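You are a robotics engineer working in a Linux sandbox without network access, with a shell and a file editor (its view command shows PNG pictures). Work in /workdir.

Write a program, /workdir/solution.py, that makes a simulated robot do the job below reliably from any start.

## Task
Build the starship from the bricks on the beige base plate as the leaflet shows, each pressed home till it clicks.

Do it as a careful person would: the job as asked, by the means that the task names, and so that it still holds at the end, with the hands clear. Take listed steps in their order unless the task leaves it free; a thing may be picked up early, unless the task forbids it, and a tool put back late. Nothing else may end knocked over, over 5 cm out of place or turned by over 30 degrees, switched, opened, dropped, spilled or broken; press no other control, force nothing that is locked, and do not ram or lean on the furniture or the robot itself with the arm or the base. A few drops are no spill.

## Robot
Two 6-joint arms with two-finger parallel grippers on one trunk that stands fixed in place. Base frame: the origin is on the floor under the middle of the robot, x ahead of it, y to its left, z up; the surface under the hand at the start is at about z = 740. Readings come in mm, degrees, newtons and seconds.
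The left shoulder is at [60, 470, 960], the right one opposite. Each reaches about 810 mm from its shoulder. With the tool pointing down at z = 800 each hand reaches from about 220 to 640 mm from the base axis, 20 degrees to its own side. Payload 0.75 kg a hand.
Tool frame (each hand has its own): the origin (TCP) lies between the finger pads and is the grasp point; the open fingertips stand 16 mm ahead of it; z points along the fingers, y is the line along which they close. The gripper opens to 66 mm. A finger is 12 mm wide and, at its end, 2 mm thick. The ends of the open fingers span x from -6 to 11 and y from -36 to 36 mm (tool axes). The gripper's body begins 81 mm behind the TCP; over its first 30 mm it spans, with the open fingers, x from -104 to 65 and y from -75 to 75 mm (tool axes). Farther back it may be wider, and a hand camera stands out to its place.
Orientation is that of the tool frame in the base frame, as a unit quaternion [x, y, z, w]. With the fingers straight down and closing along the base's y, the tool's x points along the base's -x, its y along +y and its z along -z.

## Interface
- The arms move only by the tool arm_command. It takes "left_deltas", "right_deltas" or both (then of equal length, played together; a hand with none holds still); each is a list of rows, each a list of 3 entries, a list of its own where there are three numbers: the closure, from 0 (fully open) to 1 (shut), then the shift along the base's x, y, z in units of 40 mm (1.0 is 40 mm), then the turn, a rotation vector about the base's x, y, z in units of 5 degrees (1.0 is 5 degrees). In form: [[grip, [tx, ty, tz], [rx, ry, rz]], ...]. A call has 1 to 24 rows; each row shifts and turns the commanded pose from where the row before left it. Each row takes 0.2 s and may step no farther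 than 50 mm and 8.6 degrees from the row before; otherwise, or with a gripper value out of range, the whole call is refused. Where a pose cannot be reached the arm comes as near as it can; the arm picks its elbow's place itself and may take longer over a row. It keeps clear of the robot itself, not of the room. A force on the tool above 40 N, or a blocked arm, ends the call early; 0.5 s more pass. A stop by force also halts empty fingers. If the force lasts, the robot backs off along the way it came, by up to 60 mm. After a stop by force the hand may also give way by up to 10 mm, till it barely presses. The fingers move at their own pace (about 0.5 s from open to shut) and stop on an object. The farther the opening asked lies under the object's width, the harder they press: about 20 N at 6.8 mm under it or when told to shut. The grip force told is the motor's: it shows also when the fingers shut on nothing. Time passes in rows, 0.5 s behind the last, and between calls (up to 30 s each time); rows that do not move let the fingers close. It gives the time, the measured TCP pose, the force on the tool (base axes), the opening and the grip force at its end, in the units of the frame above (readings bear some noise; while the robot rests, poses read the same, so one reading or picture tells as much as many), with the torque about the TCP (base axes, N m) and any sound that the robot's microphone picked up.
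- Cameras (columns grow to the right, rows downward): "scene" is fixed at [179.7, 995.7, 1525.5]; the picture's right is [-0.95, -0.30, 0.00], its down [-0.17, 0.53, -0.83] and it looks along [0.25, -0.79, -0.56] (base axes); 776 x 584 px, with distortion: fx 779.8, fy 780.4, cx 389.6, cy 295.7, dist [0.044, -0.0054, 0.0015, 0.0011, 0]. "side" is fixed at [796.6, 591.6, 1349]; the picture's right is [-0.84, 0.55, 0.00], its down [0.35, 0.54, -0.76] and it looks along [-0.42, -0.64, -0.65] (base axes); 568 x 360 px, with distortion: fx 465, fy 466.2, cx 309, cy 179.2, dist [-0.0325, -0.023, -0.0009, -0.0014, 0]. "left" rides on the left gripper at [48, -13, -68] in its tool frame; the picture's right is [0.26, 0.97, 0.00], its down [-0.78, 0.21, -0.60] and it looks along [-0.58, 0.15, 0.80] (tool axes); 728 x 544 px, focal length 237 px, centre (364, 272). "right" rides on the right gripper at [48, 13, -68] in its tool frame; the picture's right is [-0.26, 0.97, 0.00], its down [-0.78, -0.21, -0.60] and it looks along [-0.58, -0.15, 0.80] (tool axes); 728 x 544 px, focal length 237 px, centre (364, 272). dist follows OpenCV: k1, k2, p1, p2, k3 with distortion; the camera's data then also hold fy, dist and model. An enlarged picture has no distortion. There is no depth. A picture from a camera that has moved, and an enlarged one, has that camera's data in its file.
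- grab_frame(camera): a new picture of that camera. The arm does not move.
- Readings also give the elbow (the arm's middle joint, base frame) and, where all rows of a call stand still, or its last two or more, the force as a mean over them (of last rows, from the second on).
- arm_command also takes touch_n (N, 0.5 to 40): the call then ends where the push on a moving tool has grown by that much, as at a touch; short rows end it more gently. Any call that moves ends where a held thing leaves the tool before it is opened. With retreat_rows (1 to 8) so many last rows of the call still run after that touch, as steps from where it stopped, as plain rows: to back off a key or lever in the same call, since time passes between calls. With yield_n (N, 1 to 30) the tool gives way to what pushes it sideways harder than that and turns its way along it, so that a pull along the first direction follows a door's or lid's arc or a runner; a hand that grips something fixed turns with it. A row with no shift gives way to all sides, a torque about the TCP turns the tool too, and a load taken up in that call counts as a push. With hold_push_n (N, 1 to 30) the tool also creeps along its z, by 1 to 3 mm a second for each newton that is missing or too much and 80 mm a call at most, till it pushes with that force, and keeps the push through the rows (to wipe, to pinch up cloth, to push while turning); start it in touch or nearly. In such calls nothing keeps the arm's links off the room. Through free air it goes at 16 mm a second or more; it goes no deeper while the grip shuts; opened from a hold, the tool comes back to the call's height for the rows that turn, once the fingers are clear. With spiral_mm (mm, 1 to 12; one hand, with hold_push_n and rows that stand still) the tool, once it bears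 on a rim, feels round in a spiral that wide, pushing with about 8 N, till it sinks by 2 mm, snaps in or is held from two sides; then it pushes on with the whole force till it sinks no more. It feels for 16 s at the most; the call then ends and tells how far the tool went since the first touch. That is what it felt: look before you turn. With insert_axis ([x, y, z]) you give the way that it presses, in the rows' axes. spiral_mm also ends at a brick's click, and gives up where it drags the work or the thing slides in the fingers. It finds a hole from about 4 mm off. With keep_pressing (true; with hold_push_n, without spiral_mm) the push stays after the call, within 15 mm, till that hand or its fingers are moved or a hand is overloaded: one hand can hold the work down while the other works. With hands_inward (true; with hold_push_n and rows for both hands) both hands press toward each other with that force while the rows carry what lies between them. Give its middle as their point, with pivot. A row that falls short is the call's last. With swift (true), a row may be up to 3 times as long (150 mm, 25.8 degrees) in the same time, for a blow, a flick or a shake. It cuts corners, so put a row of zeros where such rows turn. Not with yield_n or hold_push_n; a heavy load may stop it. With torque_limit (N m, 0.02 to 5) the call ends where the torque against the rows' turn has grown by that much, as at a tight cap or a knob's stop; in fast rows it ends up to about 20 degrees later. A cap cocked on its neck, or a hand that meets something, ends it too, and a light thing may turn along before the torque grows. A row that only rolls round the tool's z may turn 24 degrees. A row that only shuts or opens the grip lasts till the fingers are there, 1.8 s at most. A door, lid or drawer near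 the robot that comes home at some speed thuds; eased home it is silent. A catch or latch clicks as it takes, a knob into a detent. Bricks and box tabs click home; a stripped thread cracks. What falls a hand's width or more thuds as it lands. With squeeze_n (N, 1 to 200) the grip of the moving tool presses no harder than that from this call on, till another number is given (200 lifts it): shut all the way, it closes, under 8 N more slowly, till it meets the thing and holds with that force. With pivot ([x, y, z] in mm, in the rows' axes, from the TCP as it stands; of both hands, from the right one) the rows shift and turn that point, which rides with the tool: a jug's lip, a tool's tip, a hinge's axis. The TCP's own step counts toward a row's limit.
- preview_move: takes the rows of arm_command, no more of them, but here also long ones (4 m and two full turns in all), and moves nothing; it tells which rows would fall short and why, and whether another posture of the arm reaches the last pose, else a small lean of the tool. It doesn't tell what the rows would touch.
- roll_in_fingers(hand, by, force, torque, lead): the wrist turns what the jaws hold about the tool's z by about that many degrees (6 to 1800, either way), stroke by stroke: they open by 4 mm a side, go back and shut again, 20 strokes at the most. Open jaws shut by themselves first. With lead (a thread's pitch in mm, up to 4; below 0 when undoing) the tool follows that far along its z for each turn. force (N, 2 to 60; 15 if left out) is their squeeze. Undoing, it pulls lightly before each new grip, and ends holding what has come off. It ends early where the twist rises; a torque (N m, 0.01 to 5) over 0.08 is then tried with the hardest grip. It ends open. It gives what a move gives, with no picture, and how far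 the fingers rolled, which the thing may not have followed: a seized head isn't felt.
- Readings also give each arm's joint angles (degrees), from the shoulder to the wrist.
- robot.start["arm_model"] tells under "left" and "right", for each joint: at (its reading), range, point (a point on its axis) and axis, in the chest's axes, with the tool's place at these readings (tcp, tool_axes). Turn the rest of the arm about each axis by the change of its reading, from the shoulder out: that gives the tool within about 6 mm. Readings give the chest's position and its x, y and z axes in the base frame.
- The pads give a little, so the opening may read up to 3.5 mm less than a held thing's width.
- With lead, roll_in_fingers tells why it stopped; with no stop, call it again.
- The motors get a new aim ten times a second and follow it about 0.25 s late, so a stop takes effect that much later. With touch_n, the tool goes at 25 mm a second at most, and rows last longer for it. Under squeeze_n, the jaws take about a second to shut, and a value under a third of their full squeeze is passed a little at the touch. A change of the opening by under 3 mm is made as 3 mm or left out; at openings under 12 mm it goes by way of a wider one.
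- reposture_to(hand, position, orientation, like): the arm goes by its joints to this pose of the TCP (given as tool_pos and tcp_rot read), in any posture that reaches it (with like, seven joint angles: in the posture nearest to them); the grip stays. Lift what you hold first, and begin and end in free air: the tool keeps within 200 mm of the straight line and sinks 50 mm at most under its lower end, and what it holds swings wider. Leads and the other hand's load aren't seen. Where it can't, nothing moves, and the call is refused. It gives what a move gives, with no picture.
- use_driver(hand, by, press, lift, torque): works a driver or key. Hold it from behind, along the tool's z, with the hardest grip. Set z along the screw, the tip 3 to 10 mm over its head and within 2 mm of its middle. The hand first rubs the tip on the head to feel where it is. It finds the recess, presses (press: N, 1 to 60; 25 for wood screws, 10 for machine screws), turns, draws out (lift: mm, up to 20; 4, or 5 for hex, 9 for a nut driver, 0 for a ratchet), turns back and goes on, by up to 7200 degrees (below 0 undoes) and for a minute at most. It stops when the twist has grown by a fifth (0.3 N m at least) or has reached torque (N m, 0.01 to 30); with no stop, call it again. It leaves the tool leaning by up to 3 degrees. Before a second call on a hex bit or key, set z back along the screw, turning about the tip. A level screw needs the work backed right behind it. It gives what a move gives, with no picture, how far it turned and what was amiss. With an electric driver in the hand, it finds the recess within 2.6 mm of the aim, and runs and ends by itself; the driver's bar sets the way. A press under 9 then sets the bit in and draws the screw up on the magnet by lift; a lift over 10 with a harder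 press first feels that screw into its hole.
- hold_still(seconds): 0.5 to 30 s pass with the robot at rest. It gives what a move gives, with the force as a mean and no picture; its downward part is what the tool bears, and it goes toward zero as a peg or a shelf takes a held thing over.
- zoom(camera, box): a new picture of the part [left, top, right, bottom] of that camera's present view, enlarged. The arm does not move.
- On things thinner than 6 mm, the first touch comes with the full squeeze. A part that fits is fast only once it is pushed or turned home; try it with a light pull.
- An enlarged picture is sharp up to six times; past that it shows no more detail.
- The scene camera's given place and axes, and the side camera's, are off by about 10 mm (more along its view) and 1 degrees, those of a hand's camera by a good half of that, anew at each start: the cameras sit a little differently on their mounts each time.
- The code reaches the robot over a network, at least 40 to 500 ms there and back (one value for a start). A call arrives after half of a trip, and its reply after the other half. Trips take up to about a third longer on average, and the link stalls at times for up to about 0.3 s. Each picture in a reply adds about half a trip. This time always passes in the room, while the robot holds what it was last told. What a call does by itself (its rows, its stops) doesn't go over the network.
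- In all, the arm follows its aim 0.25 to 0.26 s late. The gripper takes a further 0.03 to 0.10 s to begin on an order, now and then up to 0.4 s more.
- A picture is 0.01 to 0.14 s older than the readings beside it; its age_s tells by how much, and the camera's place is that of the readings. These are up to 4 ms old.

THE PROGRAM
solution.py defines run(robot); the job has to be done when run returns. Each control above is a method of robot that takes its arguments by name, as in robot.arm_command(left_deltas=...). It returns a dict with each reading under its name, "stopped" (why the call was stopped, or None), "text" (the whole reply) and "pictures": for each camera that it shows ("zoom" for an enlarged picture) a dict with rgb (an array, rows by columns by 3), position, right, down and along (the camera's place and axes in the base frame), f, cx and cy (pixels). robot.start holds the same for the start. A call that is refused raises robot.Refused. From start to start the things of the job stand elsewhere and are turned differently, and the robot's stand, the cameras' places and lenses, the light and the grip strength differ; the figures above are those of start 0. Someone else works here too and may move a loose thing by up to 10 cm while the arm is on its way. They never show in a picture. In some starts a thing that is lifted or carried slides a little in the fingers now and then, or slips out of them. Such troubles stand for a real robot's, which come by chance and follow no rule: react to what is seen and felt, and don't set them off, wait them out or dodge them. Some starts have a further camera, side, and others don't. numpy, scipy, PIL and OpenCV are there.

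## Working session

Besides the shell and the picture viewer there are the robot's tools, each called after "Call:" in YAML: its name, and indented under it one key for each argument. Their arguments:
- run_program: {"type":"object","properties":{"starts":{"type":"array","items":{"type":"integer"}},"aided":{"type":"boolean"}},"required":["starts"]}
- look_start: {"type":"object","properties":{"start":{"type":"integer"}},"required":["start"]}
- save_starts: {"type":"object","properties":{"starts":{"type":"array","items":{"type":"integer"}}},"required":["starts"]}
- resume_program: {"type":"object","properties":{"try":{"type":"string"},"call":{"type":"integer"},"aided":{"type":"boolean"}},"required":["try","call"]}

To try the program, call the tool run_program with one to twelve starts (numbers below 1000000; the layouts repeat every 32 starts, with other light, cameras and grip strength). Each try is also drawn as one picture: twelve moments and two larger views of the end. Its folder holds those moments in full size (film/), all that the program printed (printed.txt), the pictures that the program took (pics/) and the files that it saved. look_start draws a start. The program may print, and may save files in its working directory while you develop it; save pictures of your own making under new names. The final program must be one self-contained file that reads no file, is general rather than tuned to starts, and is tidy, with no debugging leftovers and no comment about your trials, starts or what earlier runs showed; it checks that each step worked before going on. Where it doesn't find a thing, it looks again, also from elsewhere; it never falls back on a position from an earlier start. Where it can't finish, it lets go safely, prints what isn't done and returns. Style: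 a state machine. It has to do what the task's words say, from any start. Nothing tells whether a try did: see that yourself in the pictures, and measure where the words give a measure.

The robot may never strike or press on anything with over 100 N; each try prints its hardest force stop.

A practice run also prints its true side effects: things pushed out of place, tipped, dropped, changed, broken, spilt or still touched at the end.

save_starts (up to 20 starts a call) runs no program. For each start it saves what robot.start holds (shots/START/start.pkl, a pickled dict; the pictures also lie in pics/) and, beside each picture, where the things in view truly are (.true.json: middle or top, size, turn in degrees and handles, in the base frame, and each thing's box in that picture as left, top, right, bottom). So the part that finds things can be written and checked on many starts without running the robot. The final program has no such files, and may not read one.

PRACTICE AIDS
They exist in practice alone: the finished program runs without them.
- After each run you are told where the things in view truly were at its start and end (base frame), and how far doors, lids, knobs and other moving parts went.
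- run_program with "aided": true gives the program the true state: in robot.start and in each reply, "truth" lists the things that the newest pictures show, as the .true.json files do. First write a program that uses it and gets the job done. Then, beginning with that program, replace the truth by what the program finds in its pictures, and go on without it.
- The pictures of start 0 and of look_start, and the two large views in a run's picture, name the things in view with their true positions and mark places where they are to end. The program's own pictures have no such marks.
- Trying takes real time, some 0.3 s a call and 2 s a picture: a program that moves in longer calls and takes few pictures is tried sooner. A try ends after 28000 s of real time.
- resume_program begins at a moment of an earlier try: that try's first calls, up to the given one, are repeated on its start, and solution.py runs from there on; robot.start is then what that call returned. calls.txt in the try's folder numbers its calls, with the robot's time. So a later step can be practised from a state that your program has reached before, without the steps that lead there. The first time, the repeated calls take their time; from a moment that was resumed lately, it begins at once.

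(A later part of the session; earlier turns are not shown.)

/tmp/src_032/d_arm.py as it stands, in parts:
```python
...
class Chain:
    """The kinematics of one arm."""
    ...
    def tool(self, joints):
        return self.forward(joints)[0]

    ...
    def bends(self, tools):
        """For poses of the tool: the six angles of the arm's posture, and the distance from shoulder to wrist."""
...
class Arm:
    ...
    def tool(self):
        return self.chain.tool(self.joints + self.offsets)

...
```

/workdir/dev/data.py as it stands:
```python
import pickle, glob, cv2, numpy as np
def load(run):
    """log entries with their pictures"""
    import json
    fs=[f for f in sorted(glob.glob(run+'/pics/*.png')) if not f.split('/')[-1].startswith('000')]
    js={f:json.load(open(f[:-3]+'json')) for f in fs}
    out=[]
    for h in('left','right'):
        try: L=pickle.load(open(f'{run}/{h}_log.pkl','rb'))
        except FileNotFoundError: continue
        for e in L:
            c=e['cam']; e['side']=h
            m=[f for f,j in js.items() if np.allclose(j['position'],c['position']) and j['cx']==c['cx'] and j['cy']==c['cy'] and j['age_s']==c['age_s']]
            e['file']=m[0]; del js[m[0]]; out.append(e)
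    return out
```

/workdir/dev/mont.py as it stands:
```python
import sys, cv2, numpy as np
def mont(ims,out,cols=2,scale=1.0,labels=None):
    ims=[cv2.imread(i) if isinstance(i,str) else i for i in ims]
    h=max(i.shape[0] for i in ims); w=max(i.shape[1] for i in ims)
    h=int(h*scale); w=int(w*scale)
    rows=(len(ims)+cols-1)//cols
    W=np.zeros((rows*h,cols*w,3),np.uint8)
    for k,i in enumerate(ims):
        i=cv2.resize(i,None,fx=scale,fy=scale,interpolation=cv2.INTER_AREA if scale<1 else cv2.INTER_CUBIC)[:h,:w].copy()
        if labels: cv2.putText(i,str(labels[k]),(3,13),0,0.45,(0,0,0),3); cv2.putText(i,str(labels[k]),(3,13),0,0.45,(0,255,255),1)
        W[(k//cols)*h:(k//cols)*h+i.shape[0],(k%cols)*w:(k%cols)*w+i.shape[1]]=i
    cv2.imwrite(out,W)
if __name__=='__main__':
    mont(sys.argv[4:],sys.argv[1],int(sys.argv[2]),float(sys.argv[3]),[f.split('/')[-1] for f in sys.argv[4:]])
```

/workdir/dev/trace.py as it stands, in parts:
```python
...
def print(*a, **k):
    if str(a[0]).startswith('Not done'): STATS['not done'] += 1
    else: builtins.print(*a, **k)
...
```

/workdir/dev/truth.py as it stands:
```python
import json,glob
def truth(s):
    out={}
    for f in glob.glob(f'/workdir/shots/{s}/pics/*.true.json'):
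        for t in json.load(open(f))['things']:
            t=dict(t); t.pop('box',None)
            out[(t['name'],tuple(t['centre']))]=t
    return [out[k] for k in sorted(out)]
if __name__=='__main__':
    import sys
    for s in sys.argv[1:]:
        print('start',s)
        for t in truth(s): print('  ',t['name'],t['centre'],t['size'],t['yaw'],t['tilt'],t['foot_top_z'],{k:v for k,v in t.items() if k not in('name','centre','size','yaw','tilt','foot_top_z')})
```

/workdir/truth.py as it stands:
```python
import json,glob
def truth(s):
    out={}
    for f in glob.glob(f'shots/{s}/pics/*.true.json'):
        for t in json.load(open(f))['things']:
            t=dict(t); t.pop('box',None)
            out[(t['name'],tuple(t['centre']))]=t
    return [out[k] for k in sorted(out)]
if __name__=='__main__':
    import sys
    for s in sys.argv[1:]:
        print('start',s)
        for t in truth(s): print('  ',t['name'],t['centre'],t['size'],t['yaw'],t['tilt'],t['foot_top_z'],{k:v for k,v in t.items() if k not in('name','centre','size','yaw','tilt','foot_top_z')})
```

```bash
cd /workdir; awk '/^\[2[2-9][0-9]\]|^\[3[0-9][0-9]\]/' runs/032_start44/log.txt | grep -v "text\|push\|wiggle" | cut -c1-170 | sed -n 1,95p
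```

```text
[222]    id 222 [ 305. -291.  745.] white 2x3 slope 0.63 [-0.1 -0.8  0.4] down [ 0.  0. -1.] 4.2s
[222] GRASP t=434 white 2x3 slope for 3 at [ 305. -291.  745.]: right cost 5.3 tilt 9 heading 144 twist 0 opening 24 corr [ 0.2 -0.2  0.4]
[229]    settle True 1 [ 0.2  0.3 -0.5 -0.3  0.5  0.3]
[232]    hold True 0.65 [-0.5  0.1  0.7 -0.4  0.1 -0.1] y 0.08 w 14.6 32.6
[232] APPROACH t=450 cost 3.2
[232]    corners [(1, -1)] tilt 10 heading 2 bearing 41 J [ 45.  55.  57. -11.  61.  44.] away [1. 0.]
[236]    approach out [-0.70 3.74] h 20.44 rot [ 9.   7.6 -0.1]  b 0.65 pl 0.67 0.87 [ 0.4  0.2  0.3 -0. ] Fz 1.4
[236] LAND t=459 
[236]    corners [(1, -1)] tilt 10 heading 2 bearing 41 J [ 45.  55.  57. -11.  61.  44.] away [1. 0.]
[240]    land     out [2.62 1.96] h 1.53 rot [ 9.3  6.6 -0.1]  b 0.65 pl 0.74 0.88 [ 0.4 -0.4 -0.7  0.1] Fz 7.1
[241]       slide meant [-1.7 -1.1] got [-2.3  0.6 -0.4] joints [  5  -5  12   7  44 -14]
[243]    hook     out [1.38 1.22] h 0.74 rot [9.1 7.2 0.1]  b 0.65 pl 0.74 0.87 [-1.1  1.3  0.4 -0. ] Fz 0.5
[244]       slide meant [-2.3 -2.1] got [-2.4  0.2 -0.4] joints [ 14 -11  26  -6  23  -8]
[246]    hook     out [0.98 1.10] h 0.57 rot [8.8 7.5 0.4]  b 0.65 pl 0.73 0.87 [-2.   0.3 -0.3 -0.1] Fz 1.1
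[247]       slide meant [-1.9 -2. ] got [-1.6 -0.2 -0. ] joints [  8   1  -5   5  37 -23]
[249]    hook     out [0.16 0.77] h 0.55 rot [8.6 7.8 0.7]  b 0.65 pl 0.74 0.88 [-0.8  0.1 -0.  -0. ] Fz 3.6
[252]    hold True 0.73 [ 0.1 -0.  -0.2 -0.  -0.9  0. ] y 0.06 w 14.6 32.5
[252]    level    out [0.10 0.83] h 1.85 rot [ 0.2 -1.  -0.4] mid h 1.70 mis 1.15 b 0.73 pl 0.71 0.86 [ 1.4 -2.   0.1  0.1] Fz 3.7
[255]    level    out [1.34 0.35] h 2.01 rot [-0.2 -1.3  0.5] mid h 1.78 mis 2.01 b 0.73 pl 0.72 0.87 [-0.7  0.5 -0.1 -0. ] Fz 9.2
[255] LAND t=484 
[255]    PRY
[258]    pried F [9.0, 9.5, 3.2] w 14.6
[258]    corners [(1, -1)] tilt 9 heading 2 bearing 41 J [ 45.  55.  56. -10.  62.  44.] away [1. 0.]
[261]    land     out [1.42 4.82] h 14.16 rot [ 9.8  7.4 -0.5]  b 0.73 pl 0.09 0.13 [0. 0. 0. 0.] LOST Fz -2.6
[261] APPROACH t=492 cost 3.0
[261]    corners [(1, -1)] tilt 9 heading 2 bearing 41 J [ 45.  55.  56. -10.  62.  44.] away [1. 0.]
[264]    hold True 0.79 [ 0.1  0.1 -0.4 -0.2  0.3  0.2] y 0.13 w 14.6 33.1
[264]    approach out [-0.38 -1.46] h 26.21 rot [10.2  7.1  2. ]  b 0.79 pl 0.67 0.88 [ 1.9  4.3  0.5 -2. ] Fz 1.1
[264] LAND t=498 
[264]    corners [(1, -1)] tilt 9 heading 0 bearing 41 J [ 44.  55.  57. -11.  62.  46.] away [1. 0.]
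[267]    land     out [1.45 2.09] h 16.14 rot [9.6 7.  0.3]  b 0.79 pl 0.74 0.89 [-0.5  0.  -0.2  0.1] Fz 1.5
[271]    land     out [1.20 0.86] h 0.96 rot [10.   6.4  0.1]  b 0.79 pl 0.74 0.88 [ 2.3 -0.5 -0.1 -0. ] Fz 10.9
[272]       slide meant [-2.1 -1.8] got [-0.  -0.1  0. ] joints [ -14  -59  130   57 -141  -54]
[274]    hook     out [1.21 0.80] h 0.96 rot [10.7  6.1  0.2]  b 0.79 pl 0.74 0.88 [-0.  -0.1  0.   0. ] Fz 11.1
[275]       slide meant [-2.1 -1.7] got [-0.9  0.5 -0.1] joints [-13 -47 105  54 -87 -74]
[277]    hook     out [1.21 0.75] h 0.92 rot [11.2  6.   0.5]  b 0.79 pl 0.75 0.89 [-0.9  0.5 -0.1 -0. ] Fz 8.9
[278]       slide meant [-2.1 -1.7] got [-0.1 -0.2 -0. ] joints [-16 -32  74  69 -80 -57]
[280]    hook     out [1.22 0.69] h 0.89 rot [11.9  6.   0.6]  b 0.79 pl 0.75 0.89 [-0.2 -0.2  0.  -0. ] Fz 11.3
[281]       slide meant [-2.1 -1.6] got [ 0.4 -1.   0.1] joints [-12 -20  50  67 -77 -87]
[283]    hook     out [1.24 0.62] h 0.88 rot [12.5  5.8  1. ]  b 0.79 pl 0.75 0.88 [ 0.4 -1.   0.1  0. ] Fz 7.3
[284]       slide meant [-2.1 -1.5] got [ 0.6 -0.7 -0.1] joints [-16 -10  34  67 -61 -52]
[286]    hold True 0.74 [-0.2 -0.1  0.1  0.  -0.9 -0.1] y 0.08 w 14.6 33.7
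[286]    hook     out [1.48 0.61] h 0.88 rot [13.1  4.8  1. ]  b 0.74 pl 0.74 0.88 [ 0.6 -0.7 -0.  -0. ] Fz 11.7
[286] LAND t=526 
[286]    corners [(1, -1)] tilt 8 heading 0 bearing 41 J [ 44.  56.  55. -10.  64.  45.] away [1. 0.]
[289]    land     out [1.87 3.94] h 15.74 rot [ 9.4  7.  -0.2]  b 0.74 pl 0.73 0.89 [-0.8 -0.4 -0.5  0.1] Fz 0.8
[293]    hold True 0.75 [-0.1  0.  -0.8  0.6 -6.5 -0.1] y 0.09 w 14.6 33.0
[293]    land     out [2.85 1.75] h 1.60 rot [ 9.5 -0.2 -0.6]  b 0.75 pl 0.74 0.88 [ 1.6 -0.8  0.3  0.1] Fz 11.0
[294]       slide meant [-1.9 -0.8] got [ 0.1 -0.1 -0. ] joints [-10 -20  47  34 -51 -55]
[296]    hook     out [2.86 1.70] h 1.61 rot [ 9.8 -0.3 -0.4]  b 0.75 pl 0.74 0.88 [ 0.1  0.  -0.   0. ] Fz 11.8
[297]       slide meant [-2.  -0.8] got [-0.4 -0.5 -0. ] joints [-10 -23  54  57 -54 -71]
[299]    hook     out [2.54 1.41] h 1.58 rot [10.4 -0.3 -0.1]  b 0.75 pl 0.74 0.89 [-0.1 -0.2 -0.   0. ] Fz 14.7
[300]       slide meant [-1.6 -0.5] got [-0.3 -0.2 -0.1] joints [ -2  -8  21  20 -18 -32]
[302]    hook     out [2.54 1.34] h 1.59 rot [10.5 -0.3  0.1]  b 0.75 pl 0.75 0.88 [-0.3 -0.1 -0.1  0. ] Fz 10.7
[303]       slide meant [-1.6 -0.4] got [-0.  -0.   0.1] joints [ -9 -17  38  35 -38 -40]
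[305]    hook     out [2.51 1.38] h 1.57 rot [10.8 -0.3  0.2]  b 0.75 pl 0.74 0.89 [-0.  -0.1  0.1  0. ] Fz 8.4
[306]       slide meant [-1.6 -0.5] got [ 0.  -0.   0.1] joints [ -8 -28  62  32 -66 -44]
[308]    hook     out [2.47 1.38] h 1.59 rot [11.2 -0.5  0.3]  b 0.75 pl 0.74 0.89 [ 0.1 -0.   0.   0. ] Fz 11.0
[308] LAND t=551 
[308]    corners [(1, -1)] tilt 2 heading 0 bearing 41 J [43. 62. 44. -4. 73. 41.] away [1. 0.]
[311]    land     out [-0.03 3.74] h 11.86 rot [8.7 7.3 0.1]  b 0.75 pl 0.74 0.90 [-0.2  0.3  0.1 -0.2] Fz 1.5
[315]    land     out [1.05 0.61] h 0.79 rot [ 9.6  6.7 -0.1]  b 0.75 pl 0.75 0.91 [ 0.6  0.1 -0.3 -0.1] Fz 12.5
[316]       slide meant [-1.9 -1.5] got [-0.3  0.   0.1] joints [ -8 -49 103  34 -85 -45]
[318]    hook     out [1.07 0.56] h 0.77 rot [10.   6.6 -0. ]  b 0.75 pl 0.75 0.91 [-0.3  0.1  0.1  0. ] Fz 5.9
[319]       slide meant [-2.  -1.5] got [-0.2  0.1  0.1] joints [ -4 -55 112  22 -94 -15]
[321]    hook     out [1.04 0.55] h 0.75 rot [10.4  6.4 -0.1]  b 0.75 pl 0.75 0.91 [-0.2  0.1  0.2 -0. ] Fz 7.1
[322]       slide meant [-1.9 -1.4] got [-0.8 -0.2 -0.1] joints [ -2 -33  72  30 -52 -19]
[324]    hook     out [0.73 0.25] h 0.73 rot [10.7  6.4 -0. ]  b 0.75 pl 0.75 0.90 [-0.5  0.1 -0.  -0. ] Fz 9.6
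[327]    level    out [0.91 -0.13] h 1.76 rot [ 0.6 -0.8 -0.7] mid h 1.68 mis 1.38 b 0.75 pl 0.73 0.87 [ 0.5 -1.6  0.   0.5] Fz 11.1
[330]    hold True 0.72 [ 0.1  0.  -0.3  0.3  0.8 -0. ] y 0.10 w 14.6 32.6
[330]    level    out [1.09 -1.22] h 1.84 rot [ 0.5 -0.3 -0.1] mid h 1.83 mis 1.94 b 0.72 pl 0.73 0.87 [ 0.  -0.1 -0.2  0. ] Fz 11.5
[330] LAND t=579 
[330] REGRIP t=579 
[330] SET_DOWN t=579 
[330]    PRY
[333]    pried F [2.6, 0.9, 1.9] w 14.6
[333]    setting_down 15.8 [ 503. -188.  770.] tilt 0 heading 14
[338]    id 338 [ 504. -187.  754.] white 2x3 slope 0.73 [0.4 0.3 0.1] down [-0.  0. -1.] 1.3s
[338] CHOOSE t=593 built 2, loose 17 drift [-1.1 -0.1 -1. ]
[338] INSPECT t=593 white 2x3 slope for 3 at [ 504. -187.  754.]: right cost 7.2 tilt 10 heading 15 twist 0 opening 24
[340]    id 340 [ 504. -187.  754.] white 2x3 slope 0.77 [-0.1 -0.   0.4] down [-0. -0. -1.] 1.2s
[340] GRASP t=597 white 2x3 slope for 3 at [ 504. -187.  754.]: right cost 7.3 tilt 9 heading 15 twist 0 opening 24 corr [-0.2 -0.   0.4]
[347]    settle True 1 [-0.  -0.8  0.2 -0.4  0.3 -0.3]
[350]    hold True 0.80 [ 0.4  0.1 -0.7  0.1  0.2  0.3] y 0.12 w 14.6 32.5
[350]    setting_down 19.8 [ 503. -188.  770.] tilt 5 heading 14
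[350] APPROACH t=610 cost 7.1
[350]    corners [(1, -1)] tilt 10 heading 1 bearing 41 J [ 45.  56.  56. -11.  61.  45.] away [1. 0.]
[353]    approach out [1.79 1.67] h 25.49 rot [8.8 6.6 0.5]  b 0.80 pl 0.67 0.88 [-1.3 -0.3  0.9 -0.5] Fz 2.8
[353] LAND t=614 
[353]    corners [(1, -1)] tilt 10 heading 0 bearing 41 J [ 45.  55.  57. -11.  61.  46.] away [1. 0.]
[357]    land     out [0.95 0.36] h 1.06 rot [ 9.3  6.7 -0.2]  b 0.80 pl 0.75 0.88 [ 0.8 -0.1 -0.6  0.1] Fz 9.6
[358]       slide meant [-1.8 -1.3] got [-0.1  0.   0. ] joints [  5 -20  43 -13 -44   0]
[360]    hook     out [0.96 0.35] h 1.05 rot [ 9.3  6.4 -0.1]  b 0.80 pl 0.73 0.88 [-0.1  0.   0.   0. ] Fz 8.6
[361]       slide meant [-1.9 -1.3] got [-0.3  0.3  0. ] joints [  0 -36  77   1 -73 -12]
[363]    hook     out [0.90 0.34] h 1.05 rot [ 9.5  6.1 -0. ]  b 0.80 pl 0.74 0.89 [-0.2  0.3  0.  -0. ] Fz 6.8
```

```bash
cd /workdir; cat > /tmp/mv.py <<'E'
import pickle,sys,numpy as np
np.set_printoptions(precision=2,suppress=True,linewidth=200)
M=pickle.load(open('/workdir/runs/%s/moves.pkl'%sys.argv[1],'rb'))
for m in M:
    if int(sys.argv[2])<=m['n']<=int(sys.argv[3]):
        P=np.vstack([m['start'],m['path']]); d=np.sign((P[-1]-P[-2]).round(2))
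        print(m['n'],m['side'][0],m['tag'][:5].ljust(5),'L' if m['kw'].get('learn',True) else '-','J',m['end'][1:3].round(0),'dir',d[1:3],'trail',(m['aim']-m['end'])[1:3],'miss',(m['end']-m['path'][-1])[1:3],'sag',m['slack'][1:3,0],'band',m['slack'][1:3,1],'Fz',m['F'][2])
E
python3 /tmp/mv.py 032_start44 195 360
```

```text
197 r level - J [53. 61.] dir [ 1. -1.] trail [-0.08 -0.81] miss [-0.48  0.08] sag [-1.14 -0.41] band [0.59 0.32] Fz 2.8
208 r relea - J [51. 58.] dir [-1. -1.] trail [-2.87  0.2 ] miss [ 1.14 -0.93] sag [-1.14 -0.41] band [0.59 0.32] Fz -3.8
211 r tamp  L J [50. 64.] dir [1. 1.] trail [-0.51 -0.07] miss [-0.05 -0.02] sag [-1.14 -0.41] band [0.59 0.32] Fz 1.8
212 r tamp  L J [50. 64.] dir [1. 0.] trail [-0.56 -0.42] miss [0.04 0.01] sag [-1.11 -0.41] band [0.59 0.32] Fz 1.0
213 r tamp  - J [51. 64.] dir [1. 1.] trail [-0.29  0.06] miss [-0.25 -0.15] sag [-1.12 -0.41] band [0.59 0.32] Fz 6.8
217 r tamp  - J [49. 64.] dir [-1. -1.] trail [-2.23 -1.09] miss [0.52 0.37] sag [-1.12 -0.41] band [0.59 0.32] Fz -3.4
218 r tamp  L J [49. 59.] dir [0. 0.] trail [-0.67 -0.86] miss [-0.45  0.45] sag [-1.12 -0.41] band [0.59 0.32] Fz 1.1
221 r inspe L J [ 15. 128.] dir [1. 1.] trail [-0.12 -0.15] miss [-0.42  0.06] sag [-1.12 -0.41] band [0.59 0.32] Fz 2.5
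223 r grasp L J [ 17. 128.] dir [1. 1.] trail [-0.34 -0.05] miss [ 0.17 -0.07] sag [-0.76 -0.44] band [0.59 0.32] Fz 1.4
225 r grasp L J [ 19. 128.] dir [1. 1.] trail [-0.33  0.04] miss [ 0.07 -0.13] sag [-0.84 -0.41] band [0.59 0.32] Fz 2.2
227 r grasp L J [ 21. 128.] dir [1. 1.] trail [-0.09  0.09] miss [-0.21 -0.15] sag [-0.88 -0.38] band [0.59 0.32] Fz 2.1
229 r grasp L J [ 21. 129.] dir [0. 1.] trail [-0.75  0.02] miss [-0.03 -0.04] sag [-0.78 -0.34] band [0.59 0.32] Fz -2.2
231 r weigh L J [ 16. 129.] dir [-1. -1.] trail [-1.47 -0.55] miss [ 0.1 -0.1] sag [-0.78 -0.33] band [0.59 0.32] Fz -3.0
234 r appro L J [53. 57.] dir [1. 1.] trail [-0.32 -0.87] miss [0.07 0.87] sag [-0.84 -0.31] band [0.6  0.31] Fz 1.4
237 r land  L J [55. 56.] dir [ 1. -1.] trail [-0.75 -0.31] miss [ 0.44 -0.59] sag [-0.9 -0.6] band [0.59 0.3 ] Fz 1.1
238 r land  - J [55. 57.] dir [1. 1.] trail [-0.34 -0.18] miss [-0.21  0.05] sag [-1.14 -0.4 ] band [0.59 0.27] Fz 7.1
250 r level - J [55. 58.] dir [ 1. -1.] trail [-0.47  0.11] miss [-0.08 -0.79] sag [-1.14 -0.4 ] band [0.59 0.27] Fz 3.7
259 r land  L J [53. 58.] dir [-1.  1.] trail [-1.36 -2.11] miss [-0.37  1.98] sag [-1.14 -0.4 ] band [0.59 0.27] Fz -2.6
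262 r appro L J [52. 59.] dir [1. 1.] trail [ 0.97 -2.95] miss [-1.23  2.5 ] sag [-0.84 -0.71] band [0.58 0.26] Fz 1.1
265 r land  L J [52. 59.] dir [ 1. -1.] trail [ 0.58 -2.94] miss [-0.42  1.75] sag [-0.48 -0.93] band [0.63 0.25] Fz 1.5
268 r land  L J [54. 59.] dir [ 1. -1.] trail [ 0.63 -2.9 ] miss [-0.28  1.49] sag [-0.31 -1.12] band [0.65 0.29] Fz 1.0
269 r land  - J [54. 59.] dir [1. 1.] trail [ 1.06 -1.87] miss [-0.6   0.91] sag [-0.2  -1.28] band [0.66 0.31] Fz 10.9
287 r land  L J [54. 57.] dir [ 1. -1.] trail [ 1.05 -3.76] miss [-0.58  2.17] sag [-0.2  -1.28] band [0.66 0.31] Fz 0.8
290 r land  L J [55. 57.] dir [ 1. -1.] trail [ 1.07 -3.31] miss [-0.23  1.52] sag [ 0.18 -1.46] band [0.67 0.33] Fz 3.7
291 r land  - J [55. 57.] dir [1. 1.] trail [ 1.53 -2.31] miss [-0.58  1.04] sag [ 0.28 -1.61] band [0.67 0.34] Fz 11.0
309 r land  L J [60. 45.] dir [ 1. -1.] trail [ 1.14 -3.92] miss [-0.19  1.97] sag [ 0.28 -1.61] band [0.67 0.34] Fz 1.5
312 r land  L J [61. 44.] dir [ 1. -1.] trail [ 0.69 -2.9 ] miss [0.4  0.71] sag [ 0.43 -1.84] band [0.67 0.35] Fz 2.8
313 r land  - J [61. 45.] dir [1. 1.] trail [ 1.59 -2.81] miss [-0.71  1.14] sag [ 0.22 -2.03] band [0.67 0.36] Fz 12.5
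325 r level - J [61. 45.] dir [ 1. -1.] trail [ 1.8  -3.32] miss [-0.92  0.94] sag [ 0.22 -2.03] band [0.67 0.36] Fz 11.1
334 r set_d L J [47. 70.] dir [1. 1.] trail [ 0.05 -0.77] miss [ 0.84 -0.9 ] sag [ 0.22 -2.03] band [0.67 0.36] Fz 1.1
335 r set_d - J [48. 71.] dir [1. 1.] trail [ 0.17 -0.98] miss [ 0.18 -0.41] sag [-0.32 -1.78] band [0.67 0.38] Fz 7.6
337 r set_d - J [45. 71.] dir [-1. -1.] trail [-1.27 -2.43] miss [0.29 0.28] sag [-0.32 -1.78] band [0.67 0.38] Fz -2.9
339 r inspe L J [39. 82.] dir [1. 1.] trail [ 0.42 -1.39] miss [-0.07 -0.  ] sag [-0.32 -1.78] band [0.67 0.38] Fz 1.3
341 r grasp L J [40. 82.] dir [1. 1.] trail [ 0.15 -1.3 ] miss [ 0.25 -0.09] sag [-0.27 -1.77] band [0.67 0.38] Fz 1.6
343 r grasp L J [41. 82.] dir [1. 1.] trail [ 0.11 -1.04] miss [ 0.18 -0.33] sag [-0.38 -1.75] band [0.67 0.38] Fz 2.6
345 r grasp L J [43. 82.] dir [1. 1.] trail [ 0.23 -0.99] miss [-0.02 -0.3 ] sag [-0.46 -1.67] band [0.67 0.39] Fz 2.0
347 r grasp L J [43. 83.] dir [0. 1.] trail [-0.44 -1.34] miss [-0.02  0.12] sag [-0.45 -1.61] band [0.67 0.39] Fz -0.9
349 r weigh L J [40. 83.] dir [-1. -1.] trail [-1.5 -1.8] miss [ 0.38 -0.22] sag [-0.45 -1.63] band [0.67 0.39] Fz -3.8
351 r appro L J [52. 58.] dir [1. 1.] trail [ 0.61 -2.28] miss [-0.57  1.07] sag [-0.66 -1.58] band [0.7  0.38] Fz 2.8
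354 r land  L J [54. 58.] dir [ 1. -1.] trail [ 0.8 -2.9] miss [-0.29  0.67] sag [-0.19 -1.86] band [0.71 0.37] Fz 1.1
355 r land  - J [55. 58.] dir [1. 1.] trail [ 0.92 -1.85] miss [-0.24  0.18] sag [-0.03 -2.07] band [0.71 0.39] Fz 9.6
```

```bash
cd /workdir; grep -n "text\|STOPPED\|travel miss" runs/032_start44/log.txt | cut -c1-230 | tail -22; sed -n 250,262p runs/032_start44/calls.txt | cut -c1-260; grep -c "reach" runs/032_start*/log.txt
```

```text
378:[557]      travel miss [ 3.8  1.5  6.7  1.6 -0.7 -0.2] joints [ 58.  52.  58.   2.  57. -21.]
695:[1034]      travel miss [-3.4  1.1 -5.5 -0.4  1.1 -0.1] joints [ 17. -19. 124.  -3.  74.  15.]
765:[1147]      travel miss [-3.8  0.3 -4.9 -0.3  1.3 -0.1] joints [ 17. -19. 124.  -3.  74.  15.]
842:[1279]      travel miss [ 0.5  2.7 -6.2 -0.2 -0.1 -0.1] joints [45. 30. 85. -2. 54. -3.]
893:[1354]      travel miss [-2.9  0.1 -6.7  0.1  1.4 -0.1] joints [  2. -23. 121.  -3.  81.  -4.]
894:[1358]      travel miss [ 3.4 -0.4 -5.7  0.1  0.2 -0.1] joints [ 1. 25. 65. -3. 81. -2.]
896:[1380]      travel miss [ 0.8 -1.6 -6.2 -0.2  0.2 -0. ] joints [ 46.  35.  76. -10.  59.  34.]
902:[1384]      travel miss [-3.9 -1.2 -7.4  0.1  1.3 -0. ] joints [  2. -23. 121.  -3.  81.   1.]
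903:[1386]      travel miss [ 1.1  0.2 -6.7  0.1  0.5 -0.1] joints [ 2.  7. 90. -3. 83.  0.]
904:[1388]      travel miss [ 0.8  0.1 -6.8  0.   0.3 -0.1] joints [ 2. 25. 64. -3. 82. -0.]
906:[1410]      travel miss [ 0.3 -1.  -7.3 -0.3  0.5 -0.1] joints [ 40.  38.  70.   5.  62. -38.]
908:[1412]      travel miss [-2.2  1.2 -6.5 -0.1  0.2  0.1] joints [ 26.  51.  54.  24.  51. -53.]
914:[1416]      travel miss [-2.3 -1.6 -6.  -0.   1.4  0.1] joints [  2. -23. 122.  -3.  81.  -1.]
915:[1418]      travel miss [ 0.1  0.6 -6.5 -0.   0.6  0. ] joints [ 2.  7. 89. -3. 83. -1.]
916:[1422]      travel miss [ 1.7 -1.2 -7.1 -0.3  0.  -0.2] joints [33. 29. 62. -8. 72. 18.]
918:[1442]      travel miss [ 0.1 -1.6 -6.4 -0.4  0.3  0. ] joints [42. 35. 75. -2. 57. -2.]
925:[1448]      travel miss [-3.4 -1.5 -7.9 -0.1  1.3 -0.3] joints [  2. -23. 121.  -3.  81.  -4.]
926:[1452]      travel miss [-0.3  1.8 -7.1 -0.1  0.6  0.1] joints [ 1. 26. 64. -2. 81. -2.]
928:[1474]      travel miss [-0.3 -1.8 -5.8 -0.3  0.2  0. ] joints [ 45.  35.  76. -10.  59.  34.]
935:[1480]      travel miss [-1.4 -1.5 -6.6 -0.   1.2  0. ] joints [  2. -23. 122.  -3.  81.   1.]
936:[1482]      travel miss [-0.2 -0.5 -6.2 -0.   0.8 -0.1] joints [ 2.  7. 90. -3. 83.  0.]
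942:[1508]      travel miss [-3.1 -1.  -5.9 -0.4  0.9  0.1] joints [ 17. -19. 124.  -3.  75.  16.]
250 480.6 s arm_command
251 480.8 s zoom
252 481.6 s zoom
253 484.1 s arm_command
254 484.3 s zoom
255 485.2 s zoom
256 486.3 s arm_command
257 488.3 s arm_command
258 489.6 s arm_command
259 492.2 s arm_command
260 492.4 s zoom
261 495.4 s zoom
262 498.0 s arm_command
runs/032_start0/log.txt:0
runs/032_start2/log.txt:0
runs/032_start21/log.txt:0
runs/032_start33/log.txt:0
runs/032_start41/log.txt:0
runs/032_start43/log.txt:0
runs/032_start44/log.txt:0
runs/032_start45/log.txt:0
runs/032_start47/log.txt:0
runs/032_start50/log.txt:0
runs/032_start54/log.txt:0
runs/032_start58/log.txt:0
```

```bash
cd /workdir/dev; cat > tr1.py <<'E'
from env import *
st=pickle.load(open(sorted(glob.glob('/workdir/shots/*/start.pkl'))[0],'rb'))
C={s:Chain(st,s) for s in('left','right')}
print(C['right'].upper,C['right'].fore,C['right'].range, C['right'].wrist)
for e in (30,35,40,45,50,56,60): print(e, C['right'].bends(C['right'].tool(np.array([40,50,e,0,60,0.])))[1].round(),end='; ')
print()
for run in sorted(glob.glob('/workdir/runs/032_start*')):
    M=pickle.load(open(run+'/moves.pkl','rb')); last={}; out=[]
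    for m in M:
        if not(m['kw'].get('learn',True) and m['ok']): continue
        c=C[m['side']]; P=np.vstack([m['start'],m['path']]); d=np.sign((P[-1]-P[-2]).round(2))
        tr=m['aim']-m['end']-d*m['slack'][:,1]
        rad=c.bends(c.tool(m['end']+tr))[1]-c.bends(c.tool(m['end']))[1]
        out.append((m['n'],m['side'][0],m['tag'][:4],rad,tr[1],tr[2],m['path'][:,2].min(),m['path'][:,2].max()))
    print(run[-8:],'elbow trail pct',np.percentile([o[5] for o in out],[1,10,50,90,99]))
    for s in 'lr':
        O=[o for o in out if o[1]==s]
        for a,b,c in zip(O,O[1:],O[2:]):
            if abs(b[5]-a[5])>0.8 and abs(c[5]-a[5])>0.8: print('    ',a[0],a[2],'->',b[0],b[2],s,'elbow %.1f %.1f %.1f'%(a[5],b[5],c[5]),'J2 %.1f %.1f %.1f'%(a[4],b[4],c[4]),'J4 range %d %d'%b[6:])
E
python3 tr1.py | head -120
```

```text
305.8572542870285 299.92889157265256 [[-175.  175.]
 [-104.   70.]
 [   2.  178.]
 [-175.  175.]
 [-105.  126.]
 [-175.  175.]] [  -0.04   -0.03 -199.73]
30 598.0; 35 593.0; 40 587.0; 45 580.0; 50 572.0; 56 560.0; 60 552.0; 
2_start0 elbow trail pct [-1.66 -0.98 -0.43 -0.    0.3 ]
     105 iden -> 107 iden l elbow -1.2 -0.2 0.0 J2 -0.5 -1.6 -0.9 J4 range 59 82
     207 gras -> 209 gras l elbow 0.1 -0.9 -0.7 J2 -1.8 -1.0 -1.1 J4 range 61 61
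     268 appr -> 271 land l elbow -2.0 -0.1 -0.2 J2 -0.6 -1.7 -1.7 J4 range 48 50
     486 weig -> 488 appr l elbow -1.1 -0.3 -0.2 J2 -1.2 -1.5 -1.8 J4 range 50 64
     763 weig -> 765 appr l elbow 0.1 -1.1 -0.9 J2 -1.5 -1.0 -1.1 J4 range 55 56
     55 surv -> 57 surv r elbow 0.3 -1.2 -0.7 J2 -1.5 -0.7 -1.0 J4 range 56 60
     65 iden -> 70 iden r elbow -1.6 -0.7 -0.4 J2 -0.1 -1.2 -0.9 J4 range 73 83
     76 iden -> 80 iden r elbow -1.2 0.1 0.2 J2 -0.4 -1.4 -0.7 J4 range 62 63
     103 iden -> 111 insp r elbow 0.1 -1.0 -0.8 J2 -1.3 -1.1 -1.0 J4 range 77 124
     1003 insp -> 1118 insp r elbow -0.2 -1.4 -1.8 J2 -0.5 -0.7 -0.5 J4 range 55 125
     1120 gras -> 1122 gras r elbow -1.8 -0.3 -0.8 J2 -0.5 -1.3 -1.2 J4 range 54 54
     1173 insp -> 1176 insp r elbow -1.2 -0.3 -0.3 J2 -0.9 -1.4 -1.4 J4 range 59 94
     1191 insp -> 1194 insp r elbow -1.0 -0.0 0.2 J2 -1.2 -1.4 -1.7 J4 range 59 94
     1200 insp -> 1203 insp r elbow -1.3 -0.1 -0.1 J2 -0.9 -1.7 -1.8 J4 range 51 95
2_start2 elbow trail pct [-1.43 -1.12 -0.47 -0.03  0.32]
     84 iden -> 88 iden l elbow -0.0 -1.1 -1.4 J2 -1.2 -0.4 -0.5 J4 range 99 113
     129 sear -> 131 surv l elbow -1.3 -0.4 -0.5 J2 -0.4 -1.1 -0.6 J4 range 62 92
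     178 iden -> 188 iden l elbow -0.0 -1.0 -0.8 J2 -0.9 -0.6 -0.6 J4 range 74 124
     198 iden -> 200 iden l elbow -1.2 -0.3 0.2 J2 -0.5 -0.9 -0.9 J4 range 57 59
     234 iden -> 236 insp r elbow 0.4 -0.8 -1.1 J2 -1.7 -1.3 -1.1 J4 range 50 85
_start21 elbow trail pct [-1.15 -0.83 -0.38 -0.07  0.2 ]
     80 surv -> 82 surv l elbow -1.1 -0.2 -0.3 J2 -0.3 -1.0 -1.3 J4 range 56 63
     18 cali -> 20 cali r elbow -30.6 -0.2 -0.7 J2 12.0 -1.9 -0.7 J4 range 27 60
     59 cali -> 61 cali r elbow -29.3 0.0 -0.5 J2 11.5 -2.0 -0.9 J4 range 25 59
     118 iden -> 120 iden r elbow 0.2 -1.1 -0.7 J2 -1.0 -0.5 -0.6 J4 range 76 126
_start33 elbow trail pct [-1.43 -0.92 -0.4  -0.06  0.2 ]
     37 surv -> 39 surv l elbow 0.1 -0.7 -1.0 J2 -1.1 -1.1 -0.8 J4 range 56 64
     993 gras -> 995 gras l elbow 1.1 -0.0 -0.1 J2 -2.3 -1.5 -1.2 J4 range 49 50
     1089 land -> 1109 insp l elbow -0.5 -1.5 -2.1 J2 -1.2 -0.7 -0.5 J4 range 39 50
     1111 gras -> 1113 gras l elbow -2.1 -1.1 -1.3 J2 -0.5 -1.0 -1.0 J4 range 49 50
     13 cali -> 15 cali r elbow -0.9 -0.1 -0.0 J2 -0.8 -1.4 -1.4 J4 range 58 59
     21 cali -> 48 surv r elbow 0.4 -0.9 -0.5 J2 -0.7 0.0 -0.8 J4 range 123 125
     706 insp -> 886 insp r elbow -0.1 -1.1 -1.0 J2 -0.8 -1.1 -0.9 J4 range 55 125
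_start41 elbow trail pct [-1.58 -1.01 -0.47 -0.07  0.3 ]
     27 cali -> 30 cali l elbow -1.5 -0.4 -0.6 J2 -0.4 -0.9 -1.5 J4 range 46 55
     425 insp -> 427 gras l elbow -1.3 -0.5 -0.2 J2 -1.0 -1.4 -1.5 J4 range 54 54
     505 insp -> 712 insp l elbow 0.3 -0.6 -0.6 J2 -1.0 -1.2 -1.4 J4 range 63 125
     932 set_ -> 937 insp l elbow -1.2 -0.2 -0.3 J2 -1.1 -0.5 -1.8 J4 range 62 125
     1052 insp -> 1216 insp l elbow 0.1 -0.9 -1.0 J2 -0.8 -1.2 -1.2 J4 range 67 124
     199 surv -> 201 iden r elbow -1.2 -0.2 -0.1 J2 -0.7 -0.5 -0.8 J4 range 100 120
     559 tamp -> 561 insp r elbow -0.0 -1.6 -1.1 J2 -1.6 -1.1 -1.2 J4 range 55 70
_start43 elbow trail pct [-1.52 -0.87 -0.31  0.2   0.72]
     90 iden -> 97 iden l elbow -1.5 -0.5 -0.0 J2 -0.2 -0.9 -1.2 J4 range 121 124
     447 insp -> 525 insp l elbow 0.2 -1.5 -0.9 J2 -0.7 -0.7 -0.8 J4 range 57 124
     527 gras -> 529 gras l elbow -0.9 0.4 0.1 J2 -0.8 -1.5 -1.3 J4 range 57 57
     1033 set_ -> 1038 insp l elbow 1.0 -0.1 -1.6 J2 -2.0 -0.5 -0.7 J4 range 55 124
     1038 insp -> 1111 insp l elbow -0.1 -1.6 -1.7 J2 -0.5 -0.7 -0.7 J4 range 56 124
     1113 gras -> 1115 gras l elbow -1.7 -0.4 -0.4 J2 -0.7 -1.3 -1.5 J4 range 56 56
     53 surv -> 55 surv r elbow -1.6 0.5 -0.4 J2 -0.5 -1.8 -1.3 J4 range 56 62
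     64 iden -> 70 iden r elbow -0.1 -1.4 -1.1 J2 -0.5 -0.3 -0.6 J4 range 68 132
     190 tamp -> 192 insp r elbow -0.4 0.6 0.8 J2 -0.9 -1.9 -1.9 J4 range 67 81
     240 tamp -> 242 insp r elbow -0.7 0.6 0.1 J2 -0.9 -1.9 -1.9 J4 range 60 63
     426 insp -> 449 insp r elbow 0.5 -1.2 -0.9 J2 -1.4 -1.0 -1.2 J4 range 52 125
     554 iden -> 560 insp r elbow 0.2 -1.0 -0.8 J2 -1.0 -1.1 -1.3 J4 range 47 124
     574 weig -> 576 appr r elbow 0.5 -0.7 -0.9 J2 -1.8 -1.1 -1.2 J4 range 46 84
     753 insp -> 755 gras r elbow -1.0 -0.0 -0.0 J2 -1.3 -1.7 -1.7 J4 range 52 52
     932 weig -> 934 appr r elbow -1.0 0.0 -0.1 J2 -1.2 -1.5 -1.3 J4 range 56 99
     1177 gras -> 1179 gras r elbow -1.8 -0.9 -0.9 J2 -0.7 -1.0 -1.0 J4 range 47 47
_start44 elbow trail pct [-3.19 -1.47 -0.47 -0.06  0.31]
     866 gras -> 868 gras l elbow 0.3 -0.7 -0.7 J2 -1.6 -1.1 -1.1 J4 range 70 70
     234 appr -> 237 land r elbow -1.2 -0.0 -2.4 J2 -0.9 -1.3 -0.8 J4 range 56 57
     237 land -> 259 land r elbow -0.0 -2.4 -3.2 J2 -1.3 -0.8 0.4 J4 range 34 55
     309 land -> 312 land r elbow -3.6 -2.6 -1.1 J2 0.5 0.0 -0.6 J4 range 43 44
     349 weig -> 351 appr r elbow -1.4 -2.7 -2.5 J2 -0.8 -0.1 0.1 J4 range 55 82
     520 land -> 535 insp r elbow -2.3 -0.5 -0.9 J2 -0.0 -0.0 -1.2 J4 range 61 124
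     862 insp -> 886 insp r elbow 0.3 -0.8 -0.6 J2 -1.0 -1.2 -1.2 J4 range 51 125
     960 land -> 987 insp r elbow -0.0 -1.3 -1.2 J2 -1.4 -0.6 -0.8 J4 range 64 78
     1354 surv -> 1356 surv r elbow -0.3 -1.5 -1.4 J2 -0.4 0.0 -0.2 J4 range 89 121
     1390 surv -> 1392 surv r elbow -1.2 -0.4 -0.2 J2 -0.7 -1.3 -1.2 J4 range 56 56
_start45 elbow trail pct [-1.13 -0.77 -0.3   0.3   1.12]
     21 cali -> 49 surv r elbow 0.0 -0.8 -1.2 J2 -0.9 -0.1 -0.2 J4 range 122 124
     458 land -> 476 insp r elbow 1.0 0.0 -0.3 J2 -2.0 -0.9 -1.3 J4 range 61 124
     526 insp -> 546 insp r elbow 0.1 -1.1 -1.0 J2 -0.9 -1.2 -1.1 J4 range 53 124
     725 insp -> 745 insp r elbow 0.2 -0.7 -0.6 J2 -0.8 -1.4 -1.3 J4 range 60 124
_start47 elbow trail pct [-1.37 -0.89 -0.46 -0.06  0.27]
     38 surv -> 40 surv l elbow -1.4 -0.6 -0.5 J2 -0.2 -0.8 -1.5 J4 range 57 62
     674 insp -> 790 insp l elbow 0.2 -0.7 -0.9 J2 -0.6 -1.2 -1.0 J4 range 83 125
     97 iden -> 99 iden r elbow 0.0 -0.9 -0.8 J2 -0.3 -0.2 -0.4 J4 range 124 136
     654 insp -> 676 insp r elbow -0.1 -1.6 -1.2 J2 -1.0 -1.0 -0.9 J4 range 58 124
     764 appr -> 767 land r elbow -1.0 -0.1 -0.1 J2 -1.4 -1.5 -0.5 J4 range 85 85
_start50 elbow trail pct [-1.38 -0.86 -0.43  0.03  0.32]
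     448 set_ -> 453 insp l elbow 0.4 -0.4 -0.8 J2 -1.9 -0.4 -1.3 J4 range 58 124
     837 set_ -> 842 insp l elbow -1.6 0.1 -0.5 J2 -0.6 -1.0 -0.8 J4 range 56 124
     1121 insp -> 1176 insp l elbow -0.1 -1.3 -1.1 J2 -0.8 -1.1 -1.0 J4 range 50 124
     19 cali -> 21 cali r elbow -1.4 0.3 -0.5 J2 -0.5 -0.8 -0.3 J4 range 57 125
     164 weig -> 167 appr r elbow -0.3 -1.5 -1.4 J2 -0.9 -1.2 -1.0 J4 range 53 96
     470 land -> 485 insp r elbow -1.1 -0.3 -0.1 J2 -1.1 -1.0 -1.2 J4 range 48 89
     780 tamp -> 782 insp r elbow -0.1 -1.0 -1.6 J2 -1.5 -1.2 -0.9 J4 range 44 47
     784 gras -> 786 gras r elbow -1.6 -0.5 -0.2 J2 -0.9 -1.4 -1.4 J4 range 46 47
     902 insp -> 922 insp r elbow 0.1 -1.0 -0.9 J2 -0.7 -1.3 -1.3 J4 range 56 124
     1047 tamp -> 1049 insp r elbow -1.2 0.1 -0.1 J2 -1.5 -0.8 -1.7 J4 range 52 124
     1077 gras -> 1079 gras r elbow -0.5 0.5 0.5 J2 -1.1 -1.3 -1.4 J4 range 56 56
     1085 appr -> 1088 land r elbow -1.1 -0.2 0.1 J2 -1.0 -1.4 -0.8 J4 range 62 62
_start54 elbow trail pct [-1.67 -1.02 -0.47 -0.08  0.17]
     84 iden -> 87 iden l elbow -1.2 0.2 -0.2 J2 -0.4 -1.3 -0.9 J4 range 56 114
     21 cali -> 49 surv r elbow 0.0 -0.8 -1.2 J2 -0.7 -0.1 -0.3 J4 range 122 124
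     80 iden -> 94 insp r elbow 0.0 -1.0 -1.1 J2 -0.5 -0.9 -1.1 J4 range 78 124
     96 surv -> 98 iden r elbow -1.1 -0.3 -0.2 J2 -1.1 -1.0 -1.4 J4 range 63 91
     422 appr -> 425 land r elbow 0.4 -0.7 -0.9 J2 -1.5 -1.2 -1.1 J4 range 55 55
     537 gras -> 539 gras r elbow -0.0 -0.9 -0.9 J2 -1.6 -1.1 -1.2 J4 range 49 49
     710 land -> 728 insp r elbow -0.5 -2.2 -2.6 J2 -1.2 -0.4 -0.4 J4 range 43 61
     730 gras -> 732 gras r elbow -2.6 -1.4 -1.3 J2 -0.4 -0.9 -1.0 J4 range 42 42
     742 weig -> 744 appr r elbow -0.2 -1.1 -1.0 J2 -1.8 -1.0 -1.1 J4 range 39 75
     1099 tamp -> 1105 tamp r elbow -1.0 0.1 -0.0 J2 -1.1 -1.9 -0.9 J4 range 53 60
_start58 elbow trail pct [-1.27 -0.75 -0.41  0.04  0.38]
     130 gras -> 132 gras l elbow -1.3 -0.3 -0.4 J2 -0.9 -1.5 -1.5 J4 range 54 55
     227 land -> 230 land l elbow 0.8 -0.1 -0.2 J2 -1.7 -1.6 -1.6 J4 range 58 60
     630 weig -> 632 appr l elbow -1.0 -0.1 -0.1 J2 -1.1 -1.4 -1.4 J4 range 51 67
     1121 land -> 1142 tamp l elbow -0.3 -1.4 -1.2 J2 -1.5 -0.9 -1.0 J4 range 56 60
     376 insp -> 425 insp r elbow 0.2 -1.0 -0.9 J2 -0.9 -1.1 -1.1 J4 range 53 124
     467 tamp -> 469 insp r elbow -1.4 -0.1 -0.4 J2 -0.8 -0.8 -1.0 J4 range 38 124
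```

```bash
cd /workdir; grep -n "HEARD\|ACCEPT\|GRASP" runs/032_start54/log.txt | cut -c1-110 | sed -n 1,200p | awk -F'[][]' '$2>800 && $2<1250'; echo; awk -F'[][]' '$2>=925 && $2<=1000' runs/032_start54/log.txt | cut -c1-160
```

```text
534:[807] GRASP t=1255 red 2x4 for 10 at [383.  29. 754.]: right cost 4.2 tilt 14 heading 74 twist 0 opening 2
559:[853]      HEARD click
563:[857] ACCEPT t=1320 {'click': 1, 'pop': 0}
567:[859] GRASP t=1326 blue 2x2 slope for 11 at [300.   8. 745.]: right cost 10.3 tilt 9 heading -65 twist 0 o
585:[892]      HEARD click
590:[896] ACCEPT t=1377 {'click': 1, 'pop': 0}
594:[898] GRASP t=1381 red 2x2 slope for 12 at [439.   2. 754.]: right cost 10.1 tilt 15 heading 46 twist 0 op
604:[915] GRASP t=1416 red 2x2 slope for 12 at [370. -32. 754.]: right cost 2.3 tilt 4 heading 150 twist 0 ope
648:[977] GRASP t=1508 red 2x2 slope for 12 at [ 495. -108.  778.]: right cost 1.4 tilt 5 heading -2 twist 0 o
652:[987]      HEARD pop
669:[1008]      HEARD click
738:[1106] ACCEPT t=1701 {'click': 1, 'pop': 1}
743:[1110] GRASP t=1711 red 2x2 slope for 12 at [593. 182. 754.]: left cost 16.5 tilt 14 heading -36 twist 0 o
753:[1130] GRASP t=1748 red 2x2 slope for 12 at [383.   4. 754.]: right cost 8.7 tilt 20 heading 89 twist 0 op
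772:[1165]      HEARD click
786:[1180] ACCEPT t=1819 {'click': 1, 'pop': 0}
790:[1182] GRASP t=1825 white 2x3 slope for 13 at [418. -53. 754.]: right cost 7.2 tilt 5 heading -87 twist 0 
812:[1217]      HEARD click
816:[1221] ACCEPT t=1878 {'click': 1, 'pop': 0}

[925]    hold True 0.90 [-0.8  0.   0.1  0.6 -1.3  0.5] y 0.04 w 14.8 32.7
[925] APPROACH t=1429 cost 1.1
[925]    corners [(1, -1), (-1, -1), (-1, 1)] tilt 3 heading -1 bearing 39 J [40. 53. 58. -3. 66. 43.] away [0. 0.]
[929]    approach out [1.78 1.08] h 23.25 rot [9.  7.4 0.2]  b 0.90 pl 0.78 0.82 [ 0.2  0.5  0.1 -0.1] Fz 0.8
[929] LAND t=1436 
[929]    corners [(1, -1), (-1, -1), (-1, 1)] tilt 3 heading -1 bearing 39 J [40. 52. 58. -3. 65. 43.] away [0. 0.]
[933]    land     out [2.59 -0.08] h 1.17 rot [ 9.3  6.7 -0. ]  b 0.90 pl 0.79 0.81 [ 0.  -0.2  0.1 -0. ] Fz 6.4
[934]       slide meant [-3.5 -0.9] got [-3.  -0.9 -0.2] joints [27  3 -5 -9 48 16]
[936]    hook     out [-0.07 -0.08] h 1.07 rot [8.9 7.1 0.3]  b 0.90 pl 0.78 0.82 [-0.3 -0.9 -0.1 -0.2] Fz 2.8
[939]    level    out [-0.09 -0.02] h 1.19 rot [ 0.6 -0.5 -0.3] mid h 1.20 mis 0.06 b 0.90 pl 0.72 0.80 [ 1.5 -2.  -0.2  0.1] Fz 3.7
[940]    push 15 F [6.9, 6.2, 12.6]
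[942]    press    out [-0.11 0.00] h 0.26 rot [ 0.8 -0.7 -0.4] mid h 0.26 mis 0.51 b 0.90 pl 0.71 0.79 [-0.   0.   0.2  0.1] Fz 12.6
[943]    push 21 F [-0.9, 0.0, 19.0]
[945]    press    out [-0.10 -0.02] h 0.20 rot [ 0.9 -0.7 -0.4] mid h 0.22 mis 0.53 b 0.90 pl 0.72 0.80 [-0.   0.1 -0.1  0. ] Fz 19.0
[946]    push 2 F [3.2, 3.7, 3.4]
[946] RELEASE t=1457 
[949]    verify   out [0.04 -0.14] h 0.41 rot [ 0.4 -0.8  0.2] mid h 0.38 mis 0.26 b 0.90 pl 0.75 0.84 [-0.2 -0.4  0.  -0. ] Fz -3.3
[949] TAMP t=1461 
[949]    tamping 1/2 at [-2.7  0.   6.5] tilt 10 turn [-1.6 -5.8 -0.4]
[952]    settle True 1 [ 0.8 -0.2  1.3  0.  -0.2 -0.1]
[954]    push 24 F [6.7, 6.1, 23.2]
[955]    wiggle F [0.1, 0.3, 22.2]
[956]    push 33 F [5.7, 4.8, 33.7]
[957]    wiggle F [3.9, 3.3, 36.2]
[958]    push 0 F [2.8, 3.1, -0.1]
[961]    verify   out [0.18 -0.15] h 0.09 rot [-0.  -1.   0.2] mid h 0.00 mis 0.28 b 0.90 pl 0.73 0.82 [-1.2  1.2  0.3 -0.6] Fz -0.3
[961] TAMP t=1481 
[961]    tamping 2/2 at [-2.7  0.   6.5] tilt 10 turn [-0.7 -5.9 -1.2]
[964]    settle True 1 [ 0.2 -0.8 -0.1  0.2 -0.1 -0.4]
[966]    push 33 F [7.6, 5.7, 32.1]
[967]    wiggle F [4.4, 5.4, 35.3]
[968]      STOPPED stopped in row 2 (right hand): the force on the tool passed its limit at 49 N (the readings are from after the
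[968]      text stops so far: 1, the hardest at 49 N
[968]      text stopped in row 2 (right hand): the force on the tool passed its limit at 49 N (the readings are from after the stop); the commanded pose is now 
[968]    push 46 F [0.8, 0.2, 3.1]
[969]    push 0 F [1.1, 0.2, 2.3]
[974]    verify   out [-0.01 -0.15] h 0.38 rot [ 0.  -0.9  0. ] mid h 0.30 mis 0.31 b 0.90 pl 0.74 0.82 [-0.4  1.1 -0.2 -0.4] Fz -1.0
[974] TAMP t=1499 
[975]    id 975 [ 496. -109.  775.] red 2x2 slope 0.68 [-0.1  0.   0.1] down [-0.  0. -1.] 4.6s
[975] CHOOSE t=1499 built 16, loose 3 drift [ 3.7 19.9 -4. ]
[975] INSPECT t=1499 red 2x2 slope for 12 at [ 495. -108.  778.]: right cost 1.4 tilt 4 heading -2 twist 0 opening 24
[977]    id 977 [ 495. -108.  778.] red 2x2 slope 0.71 [ 0.7  0.  -2.1] down [-0. -0. -1.] 1.7s
[977] GRASP t=1508 red 2x2 slope for 12 at [ 495. -108.  778.]: right cost 1.4 tilt 5 heading -2 twist 0 opening 24 corr [ 0.9 -0.2 -2.1]
[984]    settle True 1 [ 1.3 -0.1  0.5 -0.2  0.   0.1]
[985]    PRY
[986]    push 8 F [3.3, 3.3, 7.4]
[987]      HEARD pop
[987]      text heard: pop
[988]    push 0 F [1.3, 1.1, -0.2]
[988]    pried F [1.3, 1.1, -0.2] w 14.4
[990]    plate_rose False
[991]    hold True 0.89 [-1.2  0.  -0.4  0.  -0.5 -0. ] y 0.03 w 14.4 33.3
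[991] APPROACH t=1525 cost 1.3
[991]    corners [(1, -1), (-1, -1), (-1, 1)] tilt 4 heading -2 bearing 39 J [41. 52. 58. -4. 66. 46.] away [0. 0.]
[994]    approach out [3.23 -1.33] h 24.49 rot [9.  7.  0.5]  b 0.89 pl 0.79 0.82 [-1.8  2.3  0.3 -0.3] Fz 0.4
[994] LAND t=1529 
[994]    corners [(1, -1), (-1, -1), (-1, 1)] tilt 4 heading -3 bearing 39 J [41. 52. 60. -4. 65. 46.] away [0. 0.]
[998]    land     out [1.79 1.30] h 0.80 rot [ 9.   6.7 -0. ]  b 0.89 pl 0.78 0.81 [ 0.3  0.1 -0.2 -0.1] Fz 6.3
[999]       slide meant [-2.7 -2.2] got [-3.1 -2.   0.1] joints [ 41   3 -12 -18  38   7]
```

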